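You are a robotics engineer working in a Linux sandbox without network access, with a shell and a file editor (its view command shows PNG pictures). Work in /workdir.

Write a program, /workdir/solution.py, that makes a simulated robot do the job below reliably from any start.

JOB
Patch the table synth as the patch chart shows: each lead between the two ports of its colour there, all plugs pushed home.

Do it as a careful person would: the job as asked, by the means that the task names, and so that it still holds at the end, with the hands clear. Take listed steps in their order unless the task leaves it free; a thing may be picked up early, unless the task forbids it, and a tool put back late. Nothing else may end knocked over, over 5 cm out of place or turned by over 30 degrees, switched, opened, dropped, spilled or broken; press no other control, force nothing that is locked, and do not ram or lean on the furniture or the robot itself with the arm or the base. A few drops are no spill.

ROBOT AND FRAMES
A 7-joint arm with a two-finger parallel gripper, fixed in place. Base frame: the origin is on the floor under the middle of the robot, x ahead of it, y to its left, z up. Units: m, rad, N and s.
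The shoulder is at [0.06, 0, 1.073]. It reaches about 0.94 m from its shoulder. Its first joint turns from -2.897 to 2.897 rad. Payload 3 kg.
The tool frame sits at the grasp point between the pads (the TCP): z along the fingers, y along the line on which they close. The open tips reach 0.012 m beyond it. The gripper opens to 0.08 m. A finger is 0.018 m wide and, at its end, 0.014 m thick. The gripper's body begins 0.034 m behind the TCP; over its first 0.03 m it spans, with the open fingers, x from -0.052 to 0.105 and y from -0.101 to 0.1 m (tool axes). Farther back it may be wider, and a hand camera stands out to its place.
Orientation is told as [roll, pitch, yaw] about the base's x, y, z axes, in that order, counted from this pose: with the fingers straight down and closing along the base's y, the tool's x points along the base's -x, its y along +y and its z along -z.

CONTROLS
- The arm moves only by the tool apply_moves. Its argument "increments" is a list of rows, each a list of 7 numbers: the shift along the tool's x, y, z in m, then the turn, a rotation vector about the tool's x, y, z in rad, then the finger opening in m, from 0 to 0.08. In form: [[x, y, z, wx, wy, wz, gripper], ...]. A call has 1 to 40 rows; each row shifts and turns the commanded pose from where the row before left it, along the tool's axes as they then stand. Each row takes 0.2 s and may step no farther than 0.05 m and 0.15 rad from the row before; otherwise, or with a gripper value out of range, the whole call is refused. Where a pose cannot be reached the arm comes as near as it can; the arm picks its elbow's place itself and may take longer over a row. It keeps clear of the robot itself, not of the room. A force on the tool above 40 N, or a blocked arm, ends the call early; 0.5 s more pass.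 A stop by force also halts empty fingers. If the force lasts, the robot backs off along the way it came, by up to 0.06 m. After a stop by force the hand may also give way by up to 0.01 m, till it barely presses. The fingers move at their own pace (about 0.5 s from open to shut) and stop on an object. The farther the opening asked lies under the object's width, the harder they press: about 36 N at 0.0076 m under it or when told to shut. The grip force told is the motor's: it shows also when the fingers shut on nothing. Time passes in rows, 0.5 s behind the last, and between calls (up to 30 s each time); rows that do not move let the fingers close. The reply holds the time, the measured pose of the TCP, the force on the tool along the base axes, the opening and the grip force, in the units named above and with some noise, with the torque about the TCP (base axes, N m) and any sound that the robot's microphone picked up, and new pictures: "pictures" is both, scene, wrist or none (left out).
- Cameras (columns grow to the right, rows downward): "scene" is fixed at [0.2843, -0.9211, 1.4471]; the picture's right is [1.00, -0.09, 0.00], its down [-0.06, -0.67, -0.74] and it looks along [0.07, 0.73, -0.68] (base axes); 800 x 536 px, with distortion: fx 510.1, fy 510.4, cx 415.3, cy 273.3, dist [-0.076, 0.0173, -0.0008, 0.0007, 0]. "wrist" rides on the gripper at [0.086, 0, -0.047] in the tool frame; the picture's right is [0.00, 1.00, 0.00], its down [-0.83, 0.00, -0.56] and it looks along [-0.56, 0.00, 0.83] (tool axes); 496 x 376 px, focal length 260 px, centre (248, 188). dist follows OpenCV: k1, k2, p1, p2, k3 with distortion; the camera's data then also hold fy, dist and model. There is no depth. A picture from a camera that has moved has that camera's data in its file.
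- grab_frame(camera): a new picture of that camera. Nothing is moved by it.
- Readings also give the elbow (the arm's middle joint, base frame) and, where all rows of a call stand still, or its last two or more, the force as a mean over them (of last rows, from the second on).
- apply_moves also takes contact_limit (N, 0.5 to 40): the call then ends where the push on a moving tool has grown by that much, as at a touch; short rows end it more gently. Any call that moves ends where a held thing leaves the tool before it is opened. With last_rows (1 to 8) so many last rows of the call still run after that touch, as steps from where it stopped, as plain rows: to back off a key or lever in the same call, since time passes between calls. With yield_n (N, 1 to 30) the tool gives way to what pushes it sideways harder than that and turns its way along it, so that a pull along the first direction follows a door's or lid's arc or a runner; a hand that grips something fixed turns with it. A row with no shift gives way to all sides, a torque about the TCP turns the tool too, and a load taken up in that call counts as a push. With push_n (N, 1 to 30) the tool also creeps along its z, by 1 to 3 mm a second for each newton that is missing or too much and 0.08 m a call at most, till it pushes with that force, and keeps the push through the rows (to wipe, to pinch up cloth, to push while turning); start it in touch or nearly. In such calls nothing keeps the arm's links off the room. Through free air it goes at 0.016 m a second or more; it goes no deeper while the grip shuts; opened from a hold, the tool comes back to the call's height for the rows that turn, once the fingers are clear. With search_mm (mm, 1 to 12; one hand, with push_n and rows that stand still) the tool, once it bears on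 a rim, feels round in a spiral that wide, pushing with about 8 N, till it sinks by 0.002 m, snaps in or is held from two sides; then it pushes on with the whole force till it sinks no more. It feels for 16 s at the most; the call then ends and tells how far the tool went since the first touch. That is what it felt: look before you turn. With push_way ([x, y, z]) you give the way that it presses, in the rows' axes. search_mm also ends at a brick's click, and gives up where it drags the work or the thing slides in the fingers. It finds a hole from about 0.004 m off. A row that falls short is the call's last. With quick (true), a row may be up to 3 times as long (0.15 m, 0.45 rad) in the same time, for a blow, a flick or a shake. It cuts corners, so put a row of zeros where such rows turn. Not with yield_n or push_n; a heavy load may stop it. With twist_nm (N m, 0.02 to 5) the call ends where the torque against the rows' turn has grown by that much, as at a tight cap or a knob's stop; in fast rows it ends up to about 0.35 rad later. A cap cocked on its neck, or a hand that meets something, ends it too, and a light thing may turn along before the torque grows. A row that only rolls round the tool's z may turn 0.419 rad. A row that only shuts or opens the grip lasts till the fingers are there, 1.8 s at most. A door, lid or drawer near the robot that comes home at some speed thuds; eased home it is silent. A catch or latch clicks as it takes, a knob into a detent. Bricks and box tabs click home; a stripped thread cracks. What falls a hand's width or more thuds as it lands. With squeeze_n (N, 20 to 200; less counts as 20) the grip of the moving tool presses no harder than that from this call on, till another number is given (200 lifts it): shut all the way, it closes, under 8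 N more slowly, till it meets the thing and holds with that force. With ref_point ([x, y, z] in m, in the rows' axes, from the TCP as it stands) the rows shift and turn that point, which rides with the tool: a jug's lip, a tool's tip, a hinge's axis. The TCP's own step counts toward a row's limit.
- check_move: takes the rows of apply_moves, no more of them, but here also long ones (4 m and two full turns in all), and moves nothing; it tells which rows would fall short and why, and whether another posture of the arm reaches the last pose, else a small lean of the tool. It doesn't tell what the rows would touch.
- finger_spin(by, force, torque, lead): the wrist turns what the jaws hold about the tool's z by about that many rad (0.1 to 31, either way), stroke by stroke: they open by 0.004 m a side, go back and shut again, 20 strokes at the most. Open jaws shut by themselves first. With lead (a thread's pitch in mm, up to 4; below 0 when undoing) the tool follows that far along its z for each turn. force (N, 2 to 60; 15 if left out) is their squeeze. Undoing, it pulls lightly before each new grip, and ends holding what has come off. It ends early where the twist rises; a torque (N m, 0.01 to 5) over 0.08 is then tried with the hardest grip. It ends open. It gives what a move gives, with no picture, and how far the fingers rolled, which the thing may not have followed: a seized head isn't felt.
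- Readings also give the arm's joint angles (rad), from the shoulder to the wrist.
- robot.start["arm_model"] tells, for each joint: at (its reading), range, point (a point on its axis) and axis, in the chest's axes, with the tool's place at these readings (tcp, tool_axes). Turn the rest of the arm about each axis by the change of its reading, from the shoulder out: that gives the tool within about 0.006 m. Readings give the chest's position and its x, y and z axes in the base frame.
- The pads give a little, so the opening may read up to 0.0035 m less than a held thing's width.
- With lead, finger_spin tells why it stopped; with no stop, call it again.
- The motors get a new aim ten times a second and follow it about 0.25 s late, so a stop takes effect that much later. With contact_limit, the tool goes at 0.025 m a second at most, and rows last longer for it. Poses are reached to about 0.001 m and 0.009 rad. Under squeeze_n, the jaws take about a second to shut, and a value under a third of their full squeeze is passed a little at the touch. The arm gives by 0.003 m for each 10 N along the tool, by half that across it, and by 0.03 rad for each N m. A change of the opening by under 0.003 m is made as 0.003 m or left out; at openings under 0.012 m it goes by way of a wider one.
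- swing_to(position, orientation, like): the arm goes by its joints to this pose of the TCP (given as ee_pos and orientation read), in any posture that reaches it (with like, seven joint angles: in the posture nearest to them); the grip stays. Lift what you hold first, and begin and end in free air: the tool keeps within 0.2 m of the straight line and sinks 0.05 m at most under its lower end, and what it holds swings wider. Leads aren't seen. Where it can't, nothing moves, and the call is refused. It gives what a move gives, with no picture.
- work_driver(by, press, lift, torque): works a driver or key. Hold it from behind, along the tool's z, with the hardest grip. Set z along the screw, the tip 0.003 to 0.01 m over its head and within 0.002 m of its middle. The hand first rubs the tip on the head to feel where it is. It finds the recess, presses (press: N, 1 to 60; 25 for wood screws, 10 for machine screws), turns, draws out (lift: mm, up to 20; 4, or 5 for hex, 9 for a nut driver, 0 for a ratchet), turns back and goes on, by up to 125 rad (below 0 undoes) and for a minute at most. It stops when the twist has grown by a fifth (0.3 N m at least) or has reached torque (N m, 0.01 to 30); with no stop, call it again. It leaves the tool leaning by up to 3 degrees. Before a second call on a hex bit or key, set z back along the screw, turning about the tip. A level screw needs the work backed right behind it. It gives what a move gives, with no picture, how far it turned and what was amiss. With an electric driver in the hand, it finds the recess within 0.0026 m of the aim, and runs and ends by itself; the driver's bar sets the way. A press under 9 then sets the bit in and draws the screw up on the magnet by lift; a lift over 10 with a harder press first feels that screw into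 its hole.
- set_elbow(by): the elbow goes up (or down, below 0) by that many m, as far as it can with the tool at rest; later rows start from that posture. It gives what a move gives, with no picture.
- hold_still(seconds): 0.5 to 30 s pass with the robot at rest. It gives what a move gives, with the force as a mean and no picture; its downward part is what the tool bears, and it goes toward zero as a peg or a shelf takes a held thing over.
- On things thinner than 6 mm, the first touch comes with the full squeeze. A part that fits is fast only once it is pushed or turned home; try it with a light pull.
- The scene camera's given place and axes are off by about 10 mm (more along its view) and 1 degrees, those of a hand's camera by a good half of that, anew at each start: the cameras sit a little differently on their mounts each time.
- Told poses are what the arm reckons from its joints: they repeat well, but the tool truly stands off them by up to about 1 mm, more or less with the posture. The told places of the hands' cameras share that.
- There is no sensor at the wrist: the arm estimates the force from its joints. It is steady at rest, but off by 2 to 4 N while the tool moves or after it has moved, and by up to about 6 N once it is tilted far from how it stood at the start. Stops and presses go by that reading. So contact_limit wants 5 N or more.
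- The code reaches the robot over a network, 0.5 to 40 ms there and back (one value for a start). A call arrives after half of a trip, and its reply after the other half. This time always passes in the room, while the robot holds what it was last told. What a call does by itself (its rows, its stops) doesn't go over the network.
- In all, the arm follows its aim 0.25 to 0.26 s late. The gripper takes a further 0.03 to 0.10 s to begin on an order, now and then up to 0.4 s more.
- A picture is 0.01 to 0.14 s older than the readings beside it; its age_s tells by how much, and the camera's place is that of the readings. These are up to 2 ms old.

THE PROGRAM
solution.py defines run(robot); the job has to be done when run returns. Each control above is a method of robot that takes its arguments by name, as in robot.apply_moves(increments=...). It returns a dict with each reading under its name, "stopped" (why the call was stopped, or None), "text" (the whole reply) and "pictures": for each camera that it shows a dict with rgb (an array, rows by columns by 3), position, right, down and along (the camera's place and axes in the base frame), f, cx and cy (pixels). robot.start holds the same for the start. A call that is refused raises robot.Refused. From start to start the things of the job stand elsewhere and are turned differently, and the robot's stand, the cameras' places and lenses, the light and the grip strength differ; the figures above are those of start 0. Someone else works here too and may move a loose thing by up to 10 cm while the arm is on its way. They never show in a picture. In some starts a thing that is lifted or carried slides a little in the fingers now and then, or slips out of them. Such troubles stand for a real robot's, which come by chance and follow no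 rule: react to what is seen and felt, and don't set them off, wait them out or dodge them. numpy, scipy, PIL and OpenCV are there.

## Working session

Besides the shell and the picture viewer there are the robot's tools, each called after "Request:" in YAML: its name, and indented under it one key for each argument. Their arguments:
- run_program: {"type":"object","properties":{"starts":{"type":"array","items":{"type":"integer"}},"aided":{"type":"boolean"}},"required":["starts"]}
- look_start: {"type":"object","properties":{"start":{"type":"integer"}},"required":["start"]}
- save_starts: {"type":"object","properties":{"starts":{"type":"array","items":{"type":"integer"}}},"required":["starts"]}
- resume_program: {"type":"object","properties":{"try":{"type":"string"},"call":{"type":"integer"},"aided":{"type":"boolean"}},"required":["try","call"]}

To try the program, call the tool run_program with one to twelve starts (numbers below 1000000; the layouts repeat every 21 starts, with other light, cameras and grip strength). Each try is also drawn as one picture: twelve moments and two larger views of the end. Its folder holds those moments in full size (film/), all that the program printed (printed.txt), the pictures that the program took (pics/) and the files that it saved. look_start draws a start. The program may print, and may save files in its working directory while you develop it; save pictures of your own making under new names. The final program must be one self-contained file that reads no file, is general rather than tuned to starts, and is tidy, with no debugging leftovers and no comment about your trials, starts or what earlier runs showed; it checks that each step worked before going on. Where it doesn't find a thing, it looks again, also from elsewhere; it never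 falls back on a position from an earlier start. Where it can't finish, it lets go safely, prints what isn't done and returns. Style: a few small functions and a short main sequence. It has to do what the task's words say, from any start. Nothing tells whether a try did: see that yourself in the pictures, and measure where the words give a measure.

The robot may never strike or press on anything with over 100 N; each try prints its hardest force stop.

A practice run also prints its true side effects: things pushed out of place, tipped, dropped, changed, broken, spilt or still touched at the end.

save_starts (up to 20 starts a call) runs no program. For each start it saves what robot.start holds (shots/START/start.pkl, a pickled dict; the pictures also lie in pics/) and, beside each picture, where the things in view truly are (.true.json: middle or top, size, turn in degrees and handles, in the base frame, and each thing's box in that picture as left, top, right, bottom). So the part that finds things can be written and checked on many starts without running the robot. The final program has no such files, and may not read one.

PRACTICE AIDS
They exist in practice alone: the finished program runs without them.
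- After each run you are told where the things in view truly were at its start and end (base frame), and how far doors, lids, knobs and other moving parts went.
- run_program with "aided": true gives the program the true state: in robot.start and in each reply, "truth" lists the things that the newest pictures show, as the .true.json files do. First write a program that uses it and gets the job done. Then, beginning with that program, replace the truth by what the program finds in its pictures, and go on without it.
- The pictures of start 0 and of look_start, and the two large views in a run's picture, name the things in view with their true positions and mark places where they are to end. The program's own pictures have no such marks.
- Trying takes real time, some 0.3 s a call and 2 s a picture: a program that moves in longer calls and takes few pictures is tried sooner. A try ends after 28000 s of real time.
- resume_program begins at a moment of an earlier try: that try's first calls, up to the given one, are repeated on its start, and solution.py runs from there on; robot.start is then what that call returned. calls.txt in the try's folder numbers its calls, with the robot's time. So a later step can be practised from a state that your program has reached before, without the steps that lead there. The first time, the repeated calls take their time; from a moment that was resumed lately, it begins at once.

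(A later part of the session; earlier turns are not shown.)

Request:
run_program:
  starts: [0,5,9,10]
  aided: true

```text
start 0: the program ran to its end; ended at 407 s after 230 calls; force stops 0; side effects: none; picture: runs/023_start0/film.png
truly, at the start (base frame, m): red lead middle [0.458, 0.152, 0.733]; red plug middle [0.461, 0.03, 0.737], turned 19.0 degrees; red plug middle [0.497, 0.036, 0.737], turned 24.0 degrees; yellow lead middle [0.321, -0.586, 0.733]; yellow plug middle [0.312, -0.464, 0.737], turned 168.0 degrees; yellow plug middle [0.348, -0.466, 0.737], turned 45.0 degrees; orange lead middle [0.313, 0.221, 0.733]; orange plug middle [0.305, 0.098, 0.737], turned 174.0 degrees; orange plug middle [0.341, 0.101, 0.737], turned 150.0 degrees; purple lead middle [0.566, -0.544, 0.733]; purple plug middle [0.506, -0.437, 0.737], turned -167.0 degrees; purple plug middle [0.539, -0.424, 0.737], turned 70.0 degrees; blue lead middle [0.575, 0.206, 0.733]; blue plug middle [0.575, 0.083, 0.737], turned 25.0 degrees; blue plug middle [0.61, 0.088, 0.737], turned 175.0 degrees; green lead middle [0.414, 0.228, 0.735]
truly, at the end (base frame, m): red lead middle [0.458, 0.152, 0.733]; red plug middle [0.461, 0.03, 0.737], turned 19.0 degrees; red plug middle [0.497, 0.036, 0.737], turned 24.0 degrees; yellow lead middle [0.321, -0.586, 0.733]; yellow plug middle [0.312, -0.464, 0.737], turned 168.0 degrees; yellow plug middle [0.348, -0.466, 0.737], turned 45.0 degrees; orange lead middle [0.313, 0.221, 0.733]; orange plug middle [0.305, 0.098, 0.737], turned 174.0 degrees; orange plug middle [0.341, 0.101, 0.737], turned 150.0 degrees; purple lead middle [0.566, -0.544, 0.733]; purple plug middle [0.506, -0.437, 0.737], turned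 -167.0 degrees; purple plug middle [0.539, -0.424, 0.737], turned 70.0 degrees; blue lead middle [0.411, -0.219, 0.797]; blue plug middle [0.479, -0.27, 0.781], turned -76.0 degrees; blue plug middle [0.425, -0.178, 0.781], turned -135.0 degrees; green lead middle [0.414, 0.228, 0.735]

start 5: the program ran to its end; ended at 377 s after 189 calls; force stops 0; side effects: none; picture: runs/023_start5/film.png
truly, at the start (base frame, m): red lead middle [0.051, 0.727, 0.734]; red plug middle [0.111, 0.621, 0.737], turned 162.0 degrees; red plug middle [0.135, 0.639, 0.737], turned -86.0 degrees; yellow lead middle [0.483, 0.042, 0.733]; yellow plug middle [0.386, 0.118, 0.737], turned -145.0 degrees; yellow plug middle [0.413, 0.143, 0.737], turned 92.0 degrees; orange lead middle [-0.035, 0.592, 0.734]; orange plug middle [0.019, 0.481, 0.737], turned 35.0 degrees; orange plug middle [0.048, 0.502, 0.737], turned 36.0 degrees; purple lead middle [0.62, 0.194, 0.734]; purple plug middle [0.54, 0.291, 0.737], turned -145.0 degrees; purple plug middle [0.57, 0.302, 0.737], turned -147.0 degrees; blue lead middle [0.087, 0.734, 0.734]; blue plug middle [0.19, 0.667, 0.737], turned -117.0 degrees; blue plug middle [0.204, 0.7, 0.737], turned -114.0 degrees; green lead middle [-0.025, 0.634, 0.734]
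truly, at the end (base frame, m): red lead middle [0.05, 0.73, 0.734]; red plug middle [0.119, 0.635, 0.737], turned -139.0 degrees; red plug middle [0.138, 0.64, 0.737], turned 41.0 degrees; yellow lead middle [0.483, 0.042, 0.733]; yellow plug middle [0.386, 0.118, 0.737], turned -145.0 degrees; yellow plug middle [0.413, 0.143, 0.737], turned 92.0 degrees; orange lead middle [-0.004, 0.683, 0.733]; orange plug middle [0.087, 0.598, 0.737], turned 77.0 degrees; orange plug middle [0.097, 0.62, 0.737], turned 56.0 degrees; purple lead middle [0.62, 0.194, 0.734]; purple plug middle [0.54, 0.291, 0.737], turned -145.0 degrees; purple plug middle [0.57, 0.302, 0.737], turned -147.0 degrees; blue lead middle [0.087, 0.734, 0.734]; blue plug middle [0.19, 0.667, 0.737], turned -117.0 degrees; blue plug middle [0.204, 0.7, 0.737], turned -114.0 degrees; green lead middle [0.362, 0.323, 0.821]

start 9: the program ran to its end; ended at 326 s after 175 calls; force stops 0; side effects: none; picture: runs/023_start9/film.png
truly, at the start (base frame, m): red lead middle [0.589, 0.48, 0.733]; red plug middle [0.569, 0.359, 0.737], turned 15.0 degrees; red plug middle [0.605, 0.358, 0.737], turned 13.0 degrees; yellow lead middle [0.385, -0.255, 0.733]; yellow plug middle [0.409, -0.134, 0.737], turned -1.0 degrees; yellow plug middle [0.443, -0.146, 0.737], turned -8.0 degrees; orange lead middle [0.422, 0.48, 0.733]; orange plug middle [0.418, 0.358, 0.737], turned 176.0 degrees; orange plug middle [0.454, 0.362, 0.737], turned 152.0 degrees; purple lead middle [0.635, -0.222, 0.733]; purple plug middle [0.616, -0.101, 0.737], turned 173.0 degrees; purple plug middle [0.652, -0.101, 0.737], turned 50.0 degrees; blue lead middle [0.666, 0.503, 0.733]; blue plug middle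 [0.659, 0.38, 0.737], turned 22.0 degrees; blue plug middle [0.695, 0.383, 0.737], turned 172.0 degrees; green lead middle [0.53, 0.526, 0.733]
truly, at the end (base frame, m): red lead middle [0.537, 0.237, 0.816]; red plug middle [0.597, 0.241, 0.781], turned 150.0 degrees; red plug middle [0.593, 0.193, 0.781], turned -66.0 degrees; yellow lead middle [0.385, -0.255, 0.733]; yellow plug middle [0.409, -0.134, 0.737], turned -1.0 degrees; yellow plug middle [0.443, -0.146, 0.737], turned -8.0 degrees; orange lead middle [0.422, 0.48, 0.733]; orange plug middle [0.418, 0.358, 0.737], turned 176.0 degrees; orange plug middle [0.454, 0.362, 0.737], turned 152.0 degrees; purple lead middle [0.635, -0.222, 0.733]; purple plug middle [0.616, -0.101, 0.737], turned 173.0 degrees; purple plug middle [0.652, -0.101, 0.737], turned 50.0 degrees; blue lead middle [0.666, 0.503, 0.733]; blue plug middle [0.659, 0.38, 0.737], turned 22.0 degrees; blue plug middle [0.695, 0.383, 0.737], turned 172.0 degrees; green lead middle [0.53, 0.526, 0.733]

start 10: the program ran to its end; ended at 318 s after 170 calls; force stops 0; side effects: none; picture: runs/023_start10/film.png
truly, at the start (base frame, m): red lead middle [0.282, 0.461, 0.733]; red plug middle [0.359, 0.366, 0.737], turned 63.0 degrees; red plug middle [0.383, 0.392, 0.737], turned 62.0 degrees; yellow lead middle [0.729, -0.166, 0.733]; yellow plug middle [0.633, -0.09, 0.737], turned -144.0 degrees; yellow plug middle [0.659, -0.066, 0.737], turned 91.0 degrees; orange lead middle [0.185, 0.356, 0.733]; orange plug middle [0.251, 0.253, 0.737], turned -150.0 degrees; orange plug middle [0.278, 0.277, 0.737], turned -174.0 degrees; purple lead middle [0.869, 0.038, 0.733]; purple plug middle [0.766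, 0.105, 0.737], turned -139.0 degrees; purple plug middle [0.79, 0.132, 0.737], turned 98.0 degrees; blue lead middle [0.448, 0.589, 0.733]; blue plug middle [0.461, 0.467, 0.737], turned 31.0 degrees; blue plug middle [0.495, 0.476, 0.737], turned -179.0 degrees; green lead middle [0.23, 0.417, 0.733]
truly, at the end (base frame, m): red lead middle [0.282, 0.461, 0.733]; red plug middle [0.359, 0.366, 0.737], turned 63.0 degrees; red plug middle [0.383, 0.392, 0.737], turned 62.0 degrees; yellow lead middle [0.729, -0.166, 0.733]; yellow plug middle [0.633, -0.09, 0.737], turned -144.0 degrees; yellow plug middle [0.659, -0.066, 0.737], turned 91.0 degrees; orange lead middle [0.185, 0.356, 0.733]; orange plug middle [0.251, 0.253, 0.737], turned -150.0 degrees; orange plug middle [0.278, 0.277, 0.737], turned -174.0 degrees; purple lead middle [0.526, 0.23, 0.841]; purple plug middle [0.57, 0.138, 0.781], turned -37.0 degrees; purple plug middle [0.416, 0.252, 0.781], turned -21.0 degrees; blue lead middle [0.448, 0.589, 0.733]; blue plug middle [0.461, 0.467, 0.737], turned 31.0 degrees; blue plug middle [0.495, 0.476, 0.737], turned -179.0 degrees; green lead middle [0.23, 0.417, 0.733]
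```

```bash
cd /workdir; for s in 0 5 9 10; do echo == $s; grep -v "^> best_grasp\|^> loose_plugs\|^< locate\|  pic \|^< best_grasp\|^> locate\|^> pick\|^< pick\|< stand_up\|> enter\|< enter\|> push_home\|truth in\|< find_chart\|< read_patch" runs/023_start$s/log.txt | tail -n +7 | sed 's/ q \[.*//; s/stopped in row.*/STOP/; s/  */ /g' | cut -c1-150; done
```

```text
== 0
< loose_plugs [[0.9396, [0.6088 0.0987 0.7352 4.8554 0. ]], [0.9269, [0.5733 0.0934 0.7352 4.8596 0. ]]] cpu 0.3
< loose_plugs [[0.9262, [0.4228 0.1194 0.7352 4.5858 0. ]], [0.8961, [0.3851 0.117 0.7352 4.6238 0. ]]] cpu 1.6
< loose_plugs [[0.5838, [ 0.5441 -0.106 0.7749 4.7339 0.0003]], [0.5480, [ 0.5483 -0.0651 0.7352 -0.0139 0. ]]] cpu 1.8
< loose_plugs [] cpu 0.0
< loose_plugs [[0.9039, [ 0.5082 -0.4472 0.7352 1.9481 0. ]], [0.9029, [ 0.5414 -0.4344 0.7352 1.9424 0. ]]] cpu 1.8
< loose_plugs [[0.8367, [ 0.3119 -0.4761 0.7352 1.437 0. ]], [0.7735, [ 0.348 -0.4787 0.7352 1.4322 0. ]]] cpu 1.6
< loose_plugs [] cpu 1.1
< loose_plugs [] cpu 0.0
< loose_plugs [] cpu 0.0
< loose_plugs [[0.7572, [ 0.4396 -0.4406 0.7352 1.4253 0. ]], [0.7474, [ 0.4034 -0.436 0.7352 1.4237 0. ]]] cpu 1.8
< loose_plugs [[0.9641, [0.6087 0.0978 0.7352 4.8544 0. ]], [0.9553, [0.5736 0.0926 0.7352 4.8614 0. ]]] cpu 0.5
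< loose_plugs [[0.9087, [0.608 0.1007 0.7352 4.8382 0. ]], [0.8975, [0.5732 0.0956 0.7352 4.8609 0. ]]] cpu 1.4
> take [[0.5721 0.1025 0.7441 0. 0.35 1.7193]] call 31 t 65.3
> stand_up [[-0.003 -0. 0.0083], [0.9394 0. 0.3429], 0.0540] call 35 t 73.4
> measure_tip [[4, 0], [-0.0057 0. 0.0623], 1.6420, 0.0110] call 41 t 88.5
 47 {'contact_limit': 6} [0.491, -0.2743, 0.8373] [-0.002, 0.004, 1.643] F [0.2, 1.0, 1.1] 0.0128 STOP
< find_pin [0.71740264, 0.0004, 0.0673] cpu 0.0
< measure_tip [-0.0042 0.0003 0.0641] cpu 0.4
 53 {'contact_limit': 6} [0.4794, -0.2759, 0.8235] [0.001, -0.029, 1.642] F [0.1, 1.4, -2.9] 0.0128 STOP
 54 {'push_n': 14, 'yield_n': 1} [0.4799, -0.2755, 0.8186] [0.008, -0.03, 1.644] F [-0.6, 1.1, 12.5] 0.0128 None
 55 {'push_n': 29, 'yield_n': 1} [0.4798, -0.275, 0.8071] [0.01, -0.035, 1.646] F [-0.3, 0.7, 17.2] 0.0128 snap None
> patch_plug [blue] call 58 t 113.2
> find_leads [[blue]] call 58 t 113.2
< loose_plugs [[0.8146, [ 0.5147 -0.0136 0.7538 1.141 -0.5333]]] cpu 0.7
< loose_plugs [] cpu 0.2
< loose_plugs [[0.7900, [ 0.5142 -0.0125 0.7535 1.1415 -0.693 ]]] cpu 0.7
< loose_plugs [[0.8890, [ 0.5139 -0.015 0.7523 1.1214 -0.7011]]] cpu 1.3
> take [[ 0.5149 -0.013 0.7582 0. -0.17 -1.7702]] call 76 t 139.8
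> stand_up [[0.0013 0. 0.0077], [0.8542 0. 0.5199], 0.0440] call 83 t 151.2
 86 {} [0.5145, -0.0356, 0.8128] [0.002, -0.007, 1.644] F [0.7, 8.7, 0.4] 0.0137 None
> measure_tip [[2, 1], [-0.0057 0. 0.0517], 1.6410, 0.0110] call 88 t 169.2
 94 {'contact_limit': 6} [0.4367, -0.1833, 0.8215] [0.002, -0.002, 1.641] F [0.8, 2.7, 0.0] 0.0137 STOP
< find_pin [0.61110693, 0.0006, 0.0503] cpu 0.0
< measure_tip [-0.0053 0.0006 0.0483] cpu 0.4
 103 {'contact_limit': 6} [0.4255, -0.1825, 0.815] [0.001, -0.011, 1.641] F [0.7, 1.0, 0.9] 0.0137 STOP
 104 {'push_n': 14, 'yield_n': 1} [0.4254, -0.1825, 0.8149] [0.0, -0.009, 1.641] F [-0.1, 2.1, 15.1] 0.0137 None
 105 {'push_n': 14} [0.4253, -0.1826, 0.8149] [-0.002, -0.011, 1.642] F [0.3, 10.2, 15.9] 0.0137 None
 106 {'push_n': 14, 'yield_n': 1} [0.4254, -0.1824, 0.8149] [0.0, -0.007, 1.639] F [0.0, 0.0, 14.2] 0.0137 None
 107 {'push_n': 14} [0.4252, -0.182, 0.8147] [-0.002, 0.0, 1.644] F [2.5, -4.8, 11.1] 0.0137 None
 108 {'push_n': 14, 'yield_n': 1} [0.4256, -0.182, 0.8147] [0.005, -0.005, 1.643] F [-0.2, -0.3, 13.1] 0.0137 None
 109 {'push_n': 14} [0.4252, -0.182, 0.8147] [-0.002, -0.007, 1.644] F [4.2, 2.7, 16.1] 0.0137 None
 110 {'push_n': 14, 'yield_n': 1} [0.4253, -0.1821, 0.8145] [0.005, -0.009, 1.642] F [-0.5, 0.0, 14.3] 0.0137 None
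 111 {'push_n': 14} [0.4256, -0.1821, 0.8144] [0.011, -0.009, 1.642] F [-2.1, -0.4, 14.0] 0.0137 None
 112 {'push_n': 14, 'yield_n': 1} [0.4255, -0.1821, 0.8144] [0.007, -0.011, 1.644] F [-0.5, 1.7, 14.0] 0.0137 None
 113 {'push_n': 14} [0.4256, -0.1822, 0.8144] [0.009, -0.012, 1.646] F [-1.8, 12.4, 16.2] 0.0137 None
 114 {'push_n': 14, 'yield_n': 1} [0.4254, -0.182, 0.8144] [0.005, -0.009, 1.649] F [-1.8, 2.6, 20.3] 0.0137 None
 115 {'push_n': 14} [0.4251, -0.1798, 0.8125] [0.005, -0.002, 1.649] F [3.1, -4.6, 10.3] 0.0137 None
> measure_tip [[2, 1], [-0.0057 0. 0.0517], 1.6410, 0.0180] call 118 t 209.5
 124 {'contact_limit': 6} [0.4373, -0.1826, 0.8213] [-0.003, -0.004, 1.639] F [-1.0, 1.3, 4.9] 0.0137 STOP
< find_pin [0.7093909, 0.0006, 0.0543] cpu 0.0
< measure_tip [-0.0008 0.0004 0.0481] cpu 0.4
 129 {'contact_limit': 6} [0.4252, -0.1823, 0.8147] [-0.002, -0.099, 1.636] F [0.7, 1.7, 0.7] 0.0137 STOP
 130 {'push_n': 14, 'yield_n': 1} [0.4254, -0.1822, 0.8147] [0.002, -0.094, 1.635] F [0.2, 1.1, 14.1] 0.0137 None
 131 {'push_n': 14} [0.4254, -0.1823, 0.8146] [0.002, -0.096, 1.635] F [0.4, 8.3, 15.3] 0.0137 None
 132 {'push_n': 14, 'yield_n': 1} [0.4255, -0.1822, 0.8146] [0.004, -0.094, 1.635] F [-0.1, 0.8, 14.3] 0.0137 None
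 133 {'push_n': 14} [0.4253, -0.1818, 0.8145] [0.0, -0.089, 1.634] F [2.3, -3.7, 11.4] 0.0137 None
 134 {'push_n': 14, 'yield_n': 1} [0.4254, -0.1818, 0.8145] [0.002, -0.091, 1.634] F [-0.6, 1.9, 17.3] 0.0137 None
 135 {'push_n': 14} [0.4251, -0.1818, 0.8144] [-0.004, -0.092, 1.637] F [4.3, 0.7, 15.6] 0.0137 None
 136 {'push_n': 14, 'yield_n': 1} [0.4253, -0.1818, 0.8144] [0.004, -0.094, 1.633] F [0.4, 1.0, 13.4] 0.0137 None
 137 {'push_n': 14} [0.4256, -0.1818, 0.8144] [0.009, -0.096, 1.632] F [-2.3, 1.4, 14.1] 0.0137 None
 138 {'push_n': 14, 'yield_n': 1} [0.4253, -0.1818, 0.8144] [0.002, -0.096, 1.635] F [2.6, 0.6, 12.8] 0.0137 None
 139 {'push_n': 14} [0.4254, -0.1819, 0.8144] [0.003, -0.1, 1.637] F [0.7, 13.2, 15.6] 0.0137 None
 140 {'push_n': 14, 'yield_n': 1} [0.4255, -0.1818, 0.8144] [0.005, -0.098, 1.639] F [-0.2, 0.7, 13.3] 0.0137 None
 141 {'push_n': 14} [0.4248, -0.1791, 0.8118] [0.003, -0.096, 1.642] F [4.0, -5.8, 3.2] 0.0137 None
 142 {} [0.4246, -0.1787, 0.8119] [0.002, -0.092, 1.641] F [5.1, -5.6, 0.9] 0.0137 None
 143 {} [0.4245, -0.1786, 0.8119] [0.002, -0.094, 1.641] F [4.6, -5.4, 1.0] 0.0137 None
> measure_tip [[2, 1], [-0.0057 0. 0.0517], 1.6410, 0.0180] call 144 t 246.6
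 150 {'contact_limit': 6} [0.4365, -0.1819, 0.8214] [0.002, -0.002, 1.635] F [1.2, 1.4, -0.4] 0.0137 STOP
< find_pin [0.78014404, 0.0006, 0.0613] cpu 0.0
< measure_tip [0.0057 0.0002 0.0482] cpu 0.5
 158 {'contact_limit': 6} [0.4256, -0.1832, 0.8149] [0.002, -0.23, 1.641] F [0.5, 2.6, 0.9] 0.0137 STOP
 159 {'push_n': 14, 'yield_n': 1} [0.4256, -0.1833, 0.8149] [-0.002, -0.232, 1.64] F [-0.7, 2.3, 14.2] 0.0137 None
 160 {'push_n': 14} [0.4255, -0.1834, 0.8148] [-0.003, -0.234, 1.642] F [0.8, 9.3, 11.9] 0.0137 None
 161 {'push_n': 14, 'yield_n': 1} [0.4255, -0.1833, 0.8148] [-0.002, -0.232, 1.64] F [-0.6, 2.5, 14.0] 0.0137 None
 162 {'push_n': 14} [0.4258, -0.183, 0.8148] [0.003, -0.227, 1.642] F [-1.9, -4.9, 12.2] 0.0137 None
 163 {'push_n': 14, 'yield_n': 1} [0.4256, -0.183, 0.8148] [-0.001, -0.229, 1.646] F [0.5, 2.3, 13.5] 0.0137 None
 164 {'push_n': 14} [0.4252, -0.183, 0.8147] [-0.009, -0.229, 1.649] F [5.5, 1.7, 12.3] 0.0137 None
 165 {'push_n': 14, 'yield_n': 1} [0.4255, -0.183, 0.8147] [0.0, -0.23, 1.644] F [3.0, 2.7, 12.7] 0.0137 None
 166 {'push_n': 14} [0.4259, -0.183, 0.8147] [0.009, -0.232, 1.641] F [-2.2, 3.3, 14.2] 0.0137 None
 167 {'push_n': 14, 'yield_n': 1} [0.4258, -0.183, 0.8147] [0.005, -0.234, 1.642] F [-0.3, 2.9, 14.0] 0.0137 None
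 168 {'push_n': 14} [0.4257, -0.1831, 0.8147] [0.003, -0.238, 1.646] F [0.9, 12.8, 15.7] 0.0137 None
 169 {'push_n': 14, 'yield_n': 1} [0.4258, -0.183, 0.8147] [0.005, -0.234, 1.644] F [0.0, 3.0, 13.7] 0.0137 None
 170 {'push_n': 14} [0.4254, -0.1801, 0.8134] [0.005, -0.227, 1.648] F [2.6, -4.4, 9.4] 0.0137 None
 172 {} [0.4251, -0.1789, 0.8139] [0.005, -0.225, 1.646] F [5.2, -4.4, -0.5] 0.0137 None
! patch_plug: a plug does not go home
blue: a plug does not go home
> put_down [blue] call 173 t 286.8
 177 {'contact_limit': 10, 'squeeze_n': 20} [0.4743, -0.5239, 0.9761] [0.018, -0.012, -1.195] F [-0.5, 6.1, -1.5] 0.0137 STOP
 178 {'contact_limit': 10, 'squeeze_n': 20} [0.4791, -0.5584, 0.8645] [0.021, -0.009, -1.457] F [0.1, 7.2, -0.5] 0.0137 STOP
 179 {'contact_limit': 10, 'squeeze_n': 20} [0.4809, -0.5602, 0.8282] [0.019, -0.002, -1.505] F [0.8, 10.1, 0.9] 0.0137 STOP
 180 {'contact_limit': 10, 'squeeze_n': 20} [0.4824, -0.5568, 0.7882] [0.0, 0.016, -1.559] F [0.7, 10.9, 2.6] 0.0137 STOP
 181 {'contact_limit': 10, 'squeeze_n': 20} [0.4777, -0.5545, 0.7846] [-0.002, -0.003, -1.569] F [0.2, 7.0, 2.3] 0.0137 None
 183 {'contact_limit': 10, 'squeeze_n': 20} [0.4792, -0.5376, 0.7759] [0.002, -0.007, -1.581] F [-0.7, 1.1, 1.2] 0.0137 STOP
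 184 {'contact_limit': 10, 'squeeze_n': 20} [0.4791, -0.5365, 0.7756] [0.002, -0.007, -1.581] F [0.4, 1.1, 1.1] 0.0137 STOP
> patch_plug [blue] call 188 t 334.6
< loose_plugs [[0.8682, [ 0.4766 -0.5182 0.7352 0.8537 0. ]]] cpu 0.9
< loose_plugs [[0.7339, [ 0.4746 -0.5195 0.7352 0.858 0. ]]] cpu 0.7
> take [[ 0.4719 -0.5264 0.7441 0. 0.35 -2.2836]] call 198 t 352.0
 200 {'contact_limit': 7} [0.4722, -0.5266, 0.7479] [0.003, 0.346, -2.286] F [-0.1, 1.6, 2.3] 0.0218 STOP
> stand_up [[-0.003 0. 0.0083], [ 0.9394 -0. 0.3429], 0.0540] call 202 t 359.9
> measure_tip [[2, 1], [-0.0057 0. 0.0623], -1.5080, 0.0110] call 210 t 378.0
 216 {'contact_limit': 6} [0.4133, -0.1733, 0.8374] [0.004, -0.003, -1.506] F [0.8, 0.6, -0.2] 0.0128 STOP
< find_pin [0.48630404, -0.0006, 0.0653] cpu 0.0
< measure_tip [-0.0062 -0.0006 0.0642] cpu 0.5
 223 {'contact_limit': 6} [0.4252, -0.1739, 0.825] [-0.003, 0.004, -1.506] F [-1.2, -1.8, -1.2] 0.0128 STOP
 224 {'push_n': 14, 'yield_n': 1} [0.4255, -0.1745, 0.8182] [-0.007, 0.01, -1.499] F [-0.5, -0.4, 10.2] 0.0128 None
 225 {'push_n': 29, 'yield_n': 1} [0.425, -0.1754, 0.807] [-0.014, 0.011, -1.499] F [-2.0, 3.7, 26.5] 0.0128 snap None
not done: [(4, 0), (2, 1)]
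== 5
< loose_plugs [[0.8800, [0.1947 0.7035 0.7361 5.864 0. ]], [0.8547, [0.1811 0.6719 0.7361 5.8349 0. ]]] cpu 0.2
< loose_plugs [[0.7420, [0.0707 0.5732 0.7361 5.7875 0. ]]] cpu 0.9
< loose_plugs [[0.5108, [-0.1877 0.6111 0.7361 0.8809 0. ]], [0.4708, [0.2323 0.3565 0.7361 3.9179 0. ]]] cpu 1.9
< loose_plugs [] cpu 0.0
< loose_plugs [[0.9828, [0.546 0.2831 0.7361 2.2003 0. ]], [0.9826, [0.5756 0.2945 0.7361 2.1681 0. ]]] cpu 1.6
< loose_plugs [[0.8686, [0.3953 0.1121 0.7361 2.3004 0. ]], [0.8454, [0.4215 0.1362 0.7361 2.3031 0. ]]] cpu 1.8
< loose_plugs [] cpu 0.3
< loose_plugs [] cpu 0.0
< loose_plugs [] cpu 0.0
< loose_plugs [[0.7935, [0.4788 0.1748 0.7361 2.6794 0. ]], [0.7869, [0.4918 0.2066 0.7361 2.6488 0. ]]] cpu 1.7
> patch_plug [green] call 21 t 43.9
< loose_plugs [[0.7820, [0.0718 0.5729 0.7361 5.7942 0. ]]] cpu 1.4
< loose_plugs [[0.7666, [0.0701 0.5738 0.7361 5.7997 0. ]]] cpu 0.7
> take [[ 0.0743 0.5743 0.7477 -0.1 0.35 2.4081]] call 31 t 63.8
 35 {'contact_limit': 7} [0.0743, 0.5752, 0.7562] [-0.101, 0.353, 2.407] F [0.3, -0.8, 0.4] 0.0281 STOP
! take: something lies in the fingers' way
! pick: something lies in the fingers' way
! patch_plug: something lies in the fingers' way
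green: something lies in the fingers' way
> put_down [green] call 35 t 69.9
> tow [green] call 39 t 77.7
> take [[0.0189 0.6261 0.7426 0. 0. 2.5071], 0.0050] call 46 t 86.3
 50 {'contact_limit': 7} [0.0196, 0.6259, 0.7425] [0.0, 0.0, 2.505] F [-0.2, -0.9, 1.3] 0.0143 STOP
> put_down [green, 0.1301, 3.1416] call 51 t 95.8
> patch_plug [green] call 64 t 126.2
< loose_plugs [[0.8863, [0.1122 0.5819 0.7361 0.1071 0. ]], [0.7958, [ 0.0883 0.6021 0.7425 1.2311 -0.2019]]] cpu 1.6
< loose_plugs [[0.9112, [0.111 0.5819 0.7361 0.1088 0. ]], [0.8917, [0.085 0.605 0.7361 1.3031 0. ]]] cpu 1.7
> take [[0.104 0.5812 0.7449 0. 0.35 3.2504]] call 74 t 147.7
> stand_up [[-0.003 0. 0.0083], [0.9394 0. 0.3429], 0.0540] call 78 t 156.1
> lay_out [green] call 86 t 174.4
 87 {} [0.0859, 0.5614, 1.1184] [-0.002, 0.0, 2.478] F [1.4, -1.1, 1.3] 0.0132 thud, thud None
< lay_out [3, 1] cpu 0.0
> measure_tip [[3, 1], [-0.0057 0. 0.0623], 2.4780, 0.0110] call 89 t 187.5
 95 {'contact_limit': 6} [0.344, 0.3747, 0.8381] [-0.003, -0.002, 2.48] F [0.8, -0.4, 0.9] 0.0132 STOP
< find_pin [0.62965095, -0.0001, 0.0703] cpu 0.0
< measure_tip [-0.0019 0. 0.064 ] cpu 0.4
 99 {'contact_limit': 6} [0.3365, 0.3651, 0.825] [0.002, -0.056, 2.478] F [1.7, -1.1, -2.5] 0.0132 STOP
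 100 {'push_n': 14, 'yield_n': 1} [0.3375, 0.3654, 0.8177] [0.005, -0.063, 2.489] F [0.4, -3.5, 11.9] 0.0132 None
 101 {'push_n': 29, 'yield_n': 1} [0.3374, 0.3648, 0.8028] [0.002, -0.064, 2.489] F [-0.9, -0.5, 17.3] 0.0135 snap None
 102 {} [0.3373, 0.3645, 0.8027] [-0.003, -0.066, 2.491] F [-0.2, 3.9, 5.1] 0.0132 None
> patch_plug [green] call 104 t 207.6
< loose_plugs [[0.9042, [ 0.1422 0.5104 0.7512 1.9198 -0.4498]]] cpu 1.2
< loose_plugs [[0.6982, [ 0.1406 0.5184 0.7406 1.914 -0.4617]]] cpu 0.5
> take [[0.1427 0.5125 0.7515 0. 0.17 1.914 ]] call 114 t 224.0
> stand_up [[-0.0013 0. 0.0077], [-0.9578 -0. 0.2876], 0.0540] call 120 t 233.4
> measure_tip [[5, 1], [0.0057 0. 0.0617], -0.6630, 0.0110] call 127 t 253.4
! measure_tip: a plug does not stand in the fingers
! patch_plug: a plug does not stand in the fingers
green: a plug does not stand in the fingers
> put_down [green] call 133 t 262.9
> patch_plug [green] call 148 t 305.0
< loose_plugs [[0.9378, [0.5052 0.2426 0.7361 6.877 0. ]]] cpu 0.6
< loose_plugs [[0.8959, [0.5041 0.242 0.7361 0.5842 0. ]]] cpu 1.2
> take [[ 0.4982 0.2381 0.745 -0.1 0. 3.7258]] call 158 t 318.3
> stand_up [[0. 0. 0.0089], [ 1. -0. 0.], 0.0540] call 163 t 327.4
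> measure_tip [[5, 1], [-0.0057 0. 0.0629], -0.6670, 0.0110] call 172 t 351.8
 178 {'contact_limit': 6} [0.3952, 0.3042, 0.8424] [0.002, 0.0, -0.667] F [1.7, -0.6, -1.6] 0.0132 STOP
< find_pin [0.4386488, -0.0006, 0.0713] cpu 0.0
< measure_tip [-0.0046 -0.0006 0.0683] cpu 0.5
 182 {'contact_limit': 6} [0.4035, 0.3136, 0.8317] [0.0, -0.014, -0.667] F [1.3, -0.2, -1.5] 0.0132 STOP
 183 {'push_n': 14, 'yield_n': 1} [0.4026, 0.3138, 0.8236] [0.0, -0.021, -0.674] F [-0.5, 1.4, 3.4] 0.0132 None
 184 {'push_n': 29, 'yield_n': 1} [0.4019, 0.3134, 0.807] [0.003, -0.023, -0.674] F [-0.7, 0.1, 13.6] 0.0132 snap None
 185 {} [0.4019, 0.3135, 0.807] [0.0, -0.026, -0.672] F [-1.1, 1.2, 5.4] 0.0132 None
not done: [(3, 1), (5, 1)]
== 9
< loose_plugs [[0.8550, [0.6942 0.3954 0.7362 4.8157 0. ]], [0.7974, [0.6585 0.3921 0.7362 4.81 0. ]]] cpu 0.5
< loose_plugs [[0.9388, [0.5364 0.4141 0.7362 4.6163 0. ]], [0.9091, [0.501 0.4179 0.7362 4.6288 0. ]]] cpu 1.6
< loose_plugs [[0.6503, [0.6733 0.2477 0.7754 1.5565 0.0253]]] cpu 1.6
< loose_plugs [] cpu 0.0
< loose_plugs [[0.9858, [ 0.6161 -0.1105 0.7362 1.5934 0. ]], [0.9848, [ 0.652 -0.1099 0.7362 1.5905 0. ]]] cpu 1.5
< loose_plugs [[0.8299, [ 0.406 -0.1455 0.7362 1.2305 0. ]], [0.7913, [ 0.44 -0.1575 0.7362 1.2277 0. ]]] cpu 1.9
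< loose_plugs [] cpu 1.4
< loose_plugs [] cpu 0.0
< loose_plugs [] cpu 0.0
< loose_plugs [[0.8731, [ 0.527 -0.1587 0.7362 1.5793 0. ]], [0.8582, [ 0.4908 -0.1592 0.7362 1.5675 0. ]]] cpu 1.9
< loose_plugs [[0.9708, [0.6052 0.3691 0.7362 4.7095 0. ]], [0.9593, [0.5692 0.3697 0.7362 4.7089 0. ]]] cpu 1.5
< loose_plugs [[0.9467, [0.6053 0.3713 0.7362 4.7188 0. ]], [0.9298, [0.5689 0.3718 0.7362 4.7245 0. ]]] cpu 0.9
> take [[0.5688 0.3788 0.745 0. 0.35 1.583 ]] call 31 t 64.2
 39 {} [0.5438, 0.1763, 0.9229] [0.004, -0.005, 1.585] F [0.7, 0.1, 0.1] 0.0499 thud None
> patch_plug [red] call 39 t 82.0
< loose_plugs [[0.9678, [0.5858 0.3258 0.7362 0.2771 0. ]]] cpu 1.6
< loose_plugs [[0.9284, [0.584 0.3246 0.7362 0.2719 0. ]], [0.8713, [ 0.5457 0.1796 0.7818 5.6277 -0.074 ]]] cpu 1.4
> take [[0.5772 0.3227 0.7452 0.1 0. 3.4135]] call 49 t 95.5
> stand_up [[ 0. -0. 0.0089], [ 1. -0. -0.], 0.0540] call 56 t 106.5
> lay_out [red] call 61 t 123.9
< lay_out [1, 0] cpu 0.0
> measure_tip [[1, 0], [-0.0057 0. 0.0629], 1.5590, 0.0110] call 64 t 137.5
 70 {'contact_limit': 6} [0.6049, 0.1884, 0.8428] [0.0, 0.002, 1.558] F [-1.2, 2.0, 0.9] 0.0126 STOP
< find_pin [0.66172165, 0.0014, 0.0688] cpu 0.0
< measure_tip [-0.0069 0.0014 0.0686] cpu 0.3
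 78 {'contact_limit': 6} [0.594, 0.1878, 0.8299] [0.004, 0.021, 1.561] F [-1.1, -1.1, -1.6] 0.0125 STOP
 79 {'push_n': 14, 'yield_n': 1} [0.594, 0.1875, 0.8252] [0.0, 0.016, 1.56] F [0.7, -0.8, 8.0] 0.0125 None
 80 {'push_n': 29, 'yield_n': 1} [0.5934, 0.1871, 0.8132] [0.0, 0.012, 1.561] F [-2.3, -1.7, 21.6] 0.0126 snap None
 81 {} [0.5931, 0.187, 0.8133] [0.0, 0.017, 1.559] F [3.1, 0.2, 7.7] 0.0126 None
> patch_plug [red] call 83 t 161.3
< loose_plugs [[0.9632, [0.5514 0.4102 0.7362 1.4104 0. ]]] cpu 1.0
 short row 2, 3, 4, 5 (row 2: the arm is stretched; short by 0.004 m and 0.175 rad; another posture of the arm reaches the last pose)
 short row 2, 3, 4 (row 2: the arm is stretched; short by 0.003 m and 0.14 rad; another posture of the arm reaches the last pose)
 short row 2, 3 (row 2: the arm is stretched; short by 0.001 m and 0.07 rad; another posture of the arm reaches the last pose)
 short row 2, 3, 4, 5, 6 (row 2: the arm is stretched; short by 0.006 m and 0.209 rad; another posture of the arm reaches the last pose)
< loose_plugs [[0.9428, [0.5512 0.4121 0.7362 1.4095 0. ]]] cpu 0.6
> take [[ 0.5497 0.4165 0.748 -0.1 0.35 4.0511]] call 97 t 178.3
 103 {'contact_limit': 7} [0.5492, 0.4169, 0.7555] [-0.103, 0.353, -2.229] F [-0.7, 0.9, 3.2] 0.032 STOP
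! take: something lies in the fingers' way
! pick: something lies in the fingers' way
! patch_plug: something lies in the fingers' way
red: something lies in the fingers' way
> put_down [red] call 103 t 191.6
> tow [red] call 107 t 202.7
> take [[0.5359 0.3557 0.7471 0. 0.3 1.0569], 0.0050] call 114 t 211.1
 118 {'contact_limit': 7} [0.5354, 0.3552, 0.7443] [0.005, 0.3, 1.06] F [-2.0, 0.4, 0.5] 0.0139 STOP
> put_down [red, 0.1119, 0.0000] call 119 t 220.4
> patch_plug [red] call 132 t 250.2
< loose_plugs [[0.9708, [0.5857 0.4456 0.7362 1.6832 0. ]]] cpu 1.1
< loose_plugs [[0.9350, [0.5853 0.4468 0.7362 1.6915 0. ]]] cpu 0.4
> take [[ 0.5862 0.4398 0.744 0. -0.17 1.6915]] call 142 t 267.8
> stand_up [[ 0.0013 -0. 0.0077], [-0.9856 0. 0.1692], 0.0540] call 148 t 277.0
> measure_tip [[0, 0], [0.0057 0. 0.0617], -0.9974, 0.0110] call 156 t 298.8
 162 {'contact_limit': 6} [0.5908, 0.2294, 0.8343] [-0.002, 0.0, -1.0] F [-1.4, 0.0, 2.1] 0.013 STOP
< find_pin [0.6838853, 0.0011, 0.0613] cpu 0.0
< measure_tip [0.0053 0.0011 0.0601] cpu 0.4
 170 {'push_n': 29, 'yield_n': 1} [0.6005, 0.2353, 0.8041] [0.009, 0.014, -1.002] F [-2.6, -0.7, 19.0] 0.013 snap None
 171 {} [0.6004, 0.2353, 0.8041] [0.011, 0.014, -1.004] F [0.0, -0.2, 7.9] 0.013 None
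not done: [(1, 0), (0, 0)]
== 10
< loose_plugs [[0.8986, [0.4917 0.4867 0.7359 4.9562 0. ]], [0.8778, [0.4571 0.4778 0.7359 4.9635 0. ]]] cpu 0.3
< loose_plugs [[0.9787, [0.3191 0.3464 0.7359 5.4732 0. ]], [0.9747, [0.2931 0.3219 0.7359 5.4756 0. ]]] cpu 0.5
< loose_plugs [[0.4686, [0.4364 0.1489 0.7359 4.0579 0. ]]] cpu 2.1
< loose_plugs [] cpu 0.0
< loose_plugs [[0.9631, [0.7744 0.0976 0.7359 2.4143 0. ]], [0.9613, [0.7976 0.1245 0.7359 2.4254 0. ]]] cpu 1.5
< loose_plugs [[0.8590, [ 0.642 -0.0997 0.7359 2.2965 0. ]], [0.8398, [ 0.6683 -0.0754 0.7359 2.2798 0. ]]] cpu 1.2
< loose_plugs [] cpu 0.8
< loose_plugs [] cpu 0.0
< loose_plugs [[0.6455, [0.7356 0.2926 0.7873 4.6945 0.8953]]] cpu 0.2
< loose_plugs [[0.7590, [ 0.7028 -0.0086 0.7359 8.5102 0. ]], [0.7506, [ 0.6741 -0.0307 0.7359 8.5049 0. ]]] cpu 1.9
> patch_plug [purple] call 21 t 42.0
< loose_plugs [[0.9721, [0.7976 0.1241 0.7359 2.4293 0. ]], [0.9695, [0.7742 0.0974 0.7359 2.4206 0. ]]] cpu 1.4
< loose_plugs [[0.9104, [0.799 0.1227 0.7359 2.4372 0. ]], [0.9065, [0.776 0.0956 0.7359 2.4086 0. ]]] cpu 0.7
> take [[ 0.7791 0.0896 0.7471 0.1 0.35 -0.983 ]] call 31 t 56.5
> stand_up [[-0.0039 -0. 0.0107], [ 0.9479 -0. 0.3186], 0.0540] call 35 t 65.0
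> lay_out [purple] call 41 t 80.0
< lay_out [4, 1] cpu 0.0
> measure_tip [[4, 1], [-0.0057 0. 0.0647], -0.5080, 0.0110] call 44 t 93.5
 50 {'contact_limit': 6} [0.5577, 0.1304, 0.843] [0.002, -0.001, -0.51] F [0.7, 1.7, 0.4] 0.0127 STOP
< find_pin [0.6219594, -0.0001, 0.0728] cpu 0.0
< measure_tip [-0.0042 -0.0001 0.0691] cpu 0.3
 54 {'contact_limit': 6} [0.5643, 0.1407, 0.8276] [0.007, -0.019, -0.512] F [-0.4, 0.1, 5.5] 0.0127 None
 55 {'push_n': 29, 'yield_n': 1} [0.5648, 0.1408, 0.8152] [0.014, -0.042, -0.506] F [-1.7, 0.3, 17.1] 0.013 None
 56 {'push_n': 29, 'yield_n': 1} [0.5649, 0.1401, 0.8028] [0.018, -0.043, -0.516] F [-3.0, -0.9, 18.8] 0.0135 snap None
< loose_plugs [[0.9633, [0.7397 0.0421 0.7359 6.4798 0. ]]] cpu 0.7
< loose_plugs [[0.9240, [0.7392 0.0424 0.7359 0.2092 0. ]]] cpu 2.0
> take [[ 0.7324 0.041 0.7449 -0.1 0. 3.3508]] call 69 t 128.4
> stand_up [[0. 0. 0.0089], [ 1. 0. -0.], 0.0540] call 73 t 137.2
> patch_plug [purple] call 84 t 165.7
< loose_plugs [] cpu 1.0
> find_leads [[purple]] call 88 t 175.6
< loose_plugs [] cpu 0.2
< loose_plugs [] cpu 1.2
! locate: no loose plug is in sight
! pick: no loose plug is in sight
! patch_plug: no loose plug is in sight
purple: no loose plug is in sight
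> put_down [purple] call 96 t 191.8
> tow [purple] call 100 t 200.9
> take [[ 0.6539 0.0979 0.8063 0. 0. -0.9079], 0.0050] call 107 t 208.9
> put_down [purple, 0.0792, 0.0000] call 114 t 219.8
 117 {'contact_limit': 10, 'squeeze_n': 20} [0.7217, 0.0609, 0.863] [0.0, 0.014, -0.757] F [-5.2, 3.9, -1.6] 0.003 STOP
 118 {'contact_limit': 10, 'squeeze_n': 20} [0.7249, 0.0623, 0.8602] [0.003, 0.014, -0.749] F [-6.8, 4.5, -0.9] 0.003 STOP
 119 {'contact_limit': 10, 'squeeze_n': 20} [0.7261, 0.063, 0.8558] [0.005, 0.014, -0.738] F [-7.3, 4.1, -0.5] 0.003 STOP
 120 {'contact_limit': 10, 'squeeze_n': 20} [0.7274, 0.0626, 0.8488] [0.011, 0.017, -0.735] F [-7.0, 5.8, -0.9] 0.003 STOP
 121 {'contact_limit': 10, 'squeeze_n': 20} [0.7292, 0.0638, 0.8439] [0.009, 0.016, -0.729] F [-8.2, 5.3, -0.8] 0.003 STOP
 122 {'contact_limit': 10, 'squeeze_n': 20} [0.7304, 0.065, 0.8369] [0.007, 0.02, -0.716] F [-9.1, 5.8, 0.6] 0.003 STOP
 123 {'contact_limit': 10, 'squeeze_n': 20} [0.7311, 0.0657, 0.8314] [0.01, 0.023, -0.705] F [-8.0, 5.7, -0.6] 0.003 STOP
 124 {'contact_limit': 10, 'squeeze_n': 20} [0.7318, 0.0662, 0.8234] [0.009, 0.026, -0.691] F [-8.4, 5.4, 1.2] 0.003 STOP
 125 {'contact_limit': 10, 'squeeze_n': 20} [0.732, 0.0674, 0.817] [0.007, 0.033, -0.683] F [-10.3, 7.2, 0.6] 0.003 STOP
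> patch_plug [purple] call 127 t 243.1
< loose_plugs [[0.8990, [ 0.6946 0.1148 0.755 5.9353 -0.4973]]] cpu 1.4
< loose_plugs [[0.8345, [ 0.6974 0.1142 0.7594 -0.2376 -0.8431]]] cpu 2.1
> take [[ 0.6929 0.1153 0.7725 0. -0.17 2.904 ]] call 137 t 258.4
> stand_up [[0.0013 0. 0.0077], [0.7819 0. 0.6234], 0.0540] call 144 t 270.1
> measure_tip [[0, 1], [-0.0057 0. 0.0617], -0.6410, 0.0110] call 153 t 291.9
 159 {'contact_limit': 6} [0.4044, 0.2456, 0.845] [0.009, -0.003, -0.644] F [0.5, 1.6, 0.1] 0.0125 STOP
< find_pin [0.690288, -0.0004, 0.0708] cpu 0.0
< measure_tip [-0.0071 -0.0004 0.0711] cpu 0.3
 165 {'push_n': 29, 'yield_n': 1} [0.4107, 0.2559, 0.813] [0.004, 0.021, -0.644] F [-2.5, -0.1, 14.8] 0.0125 snap None
not done: [(4, 1), (0, 1)]
```

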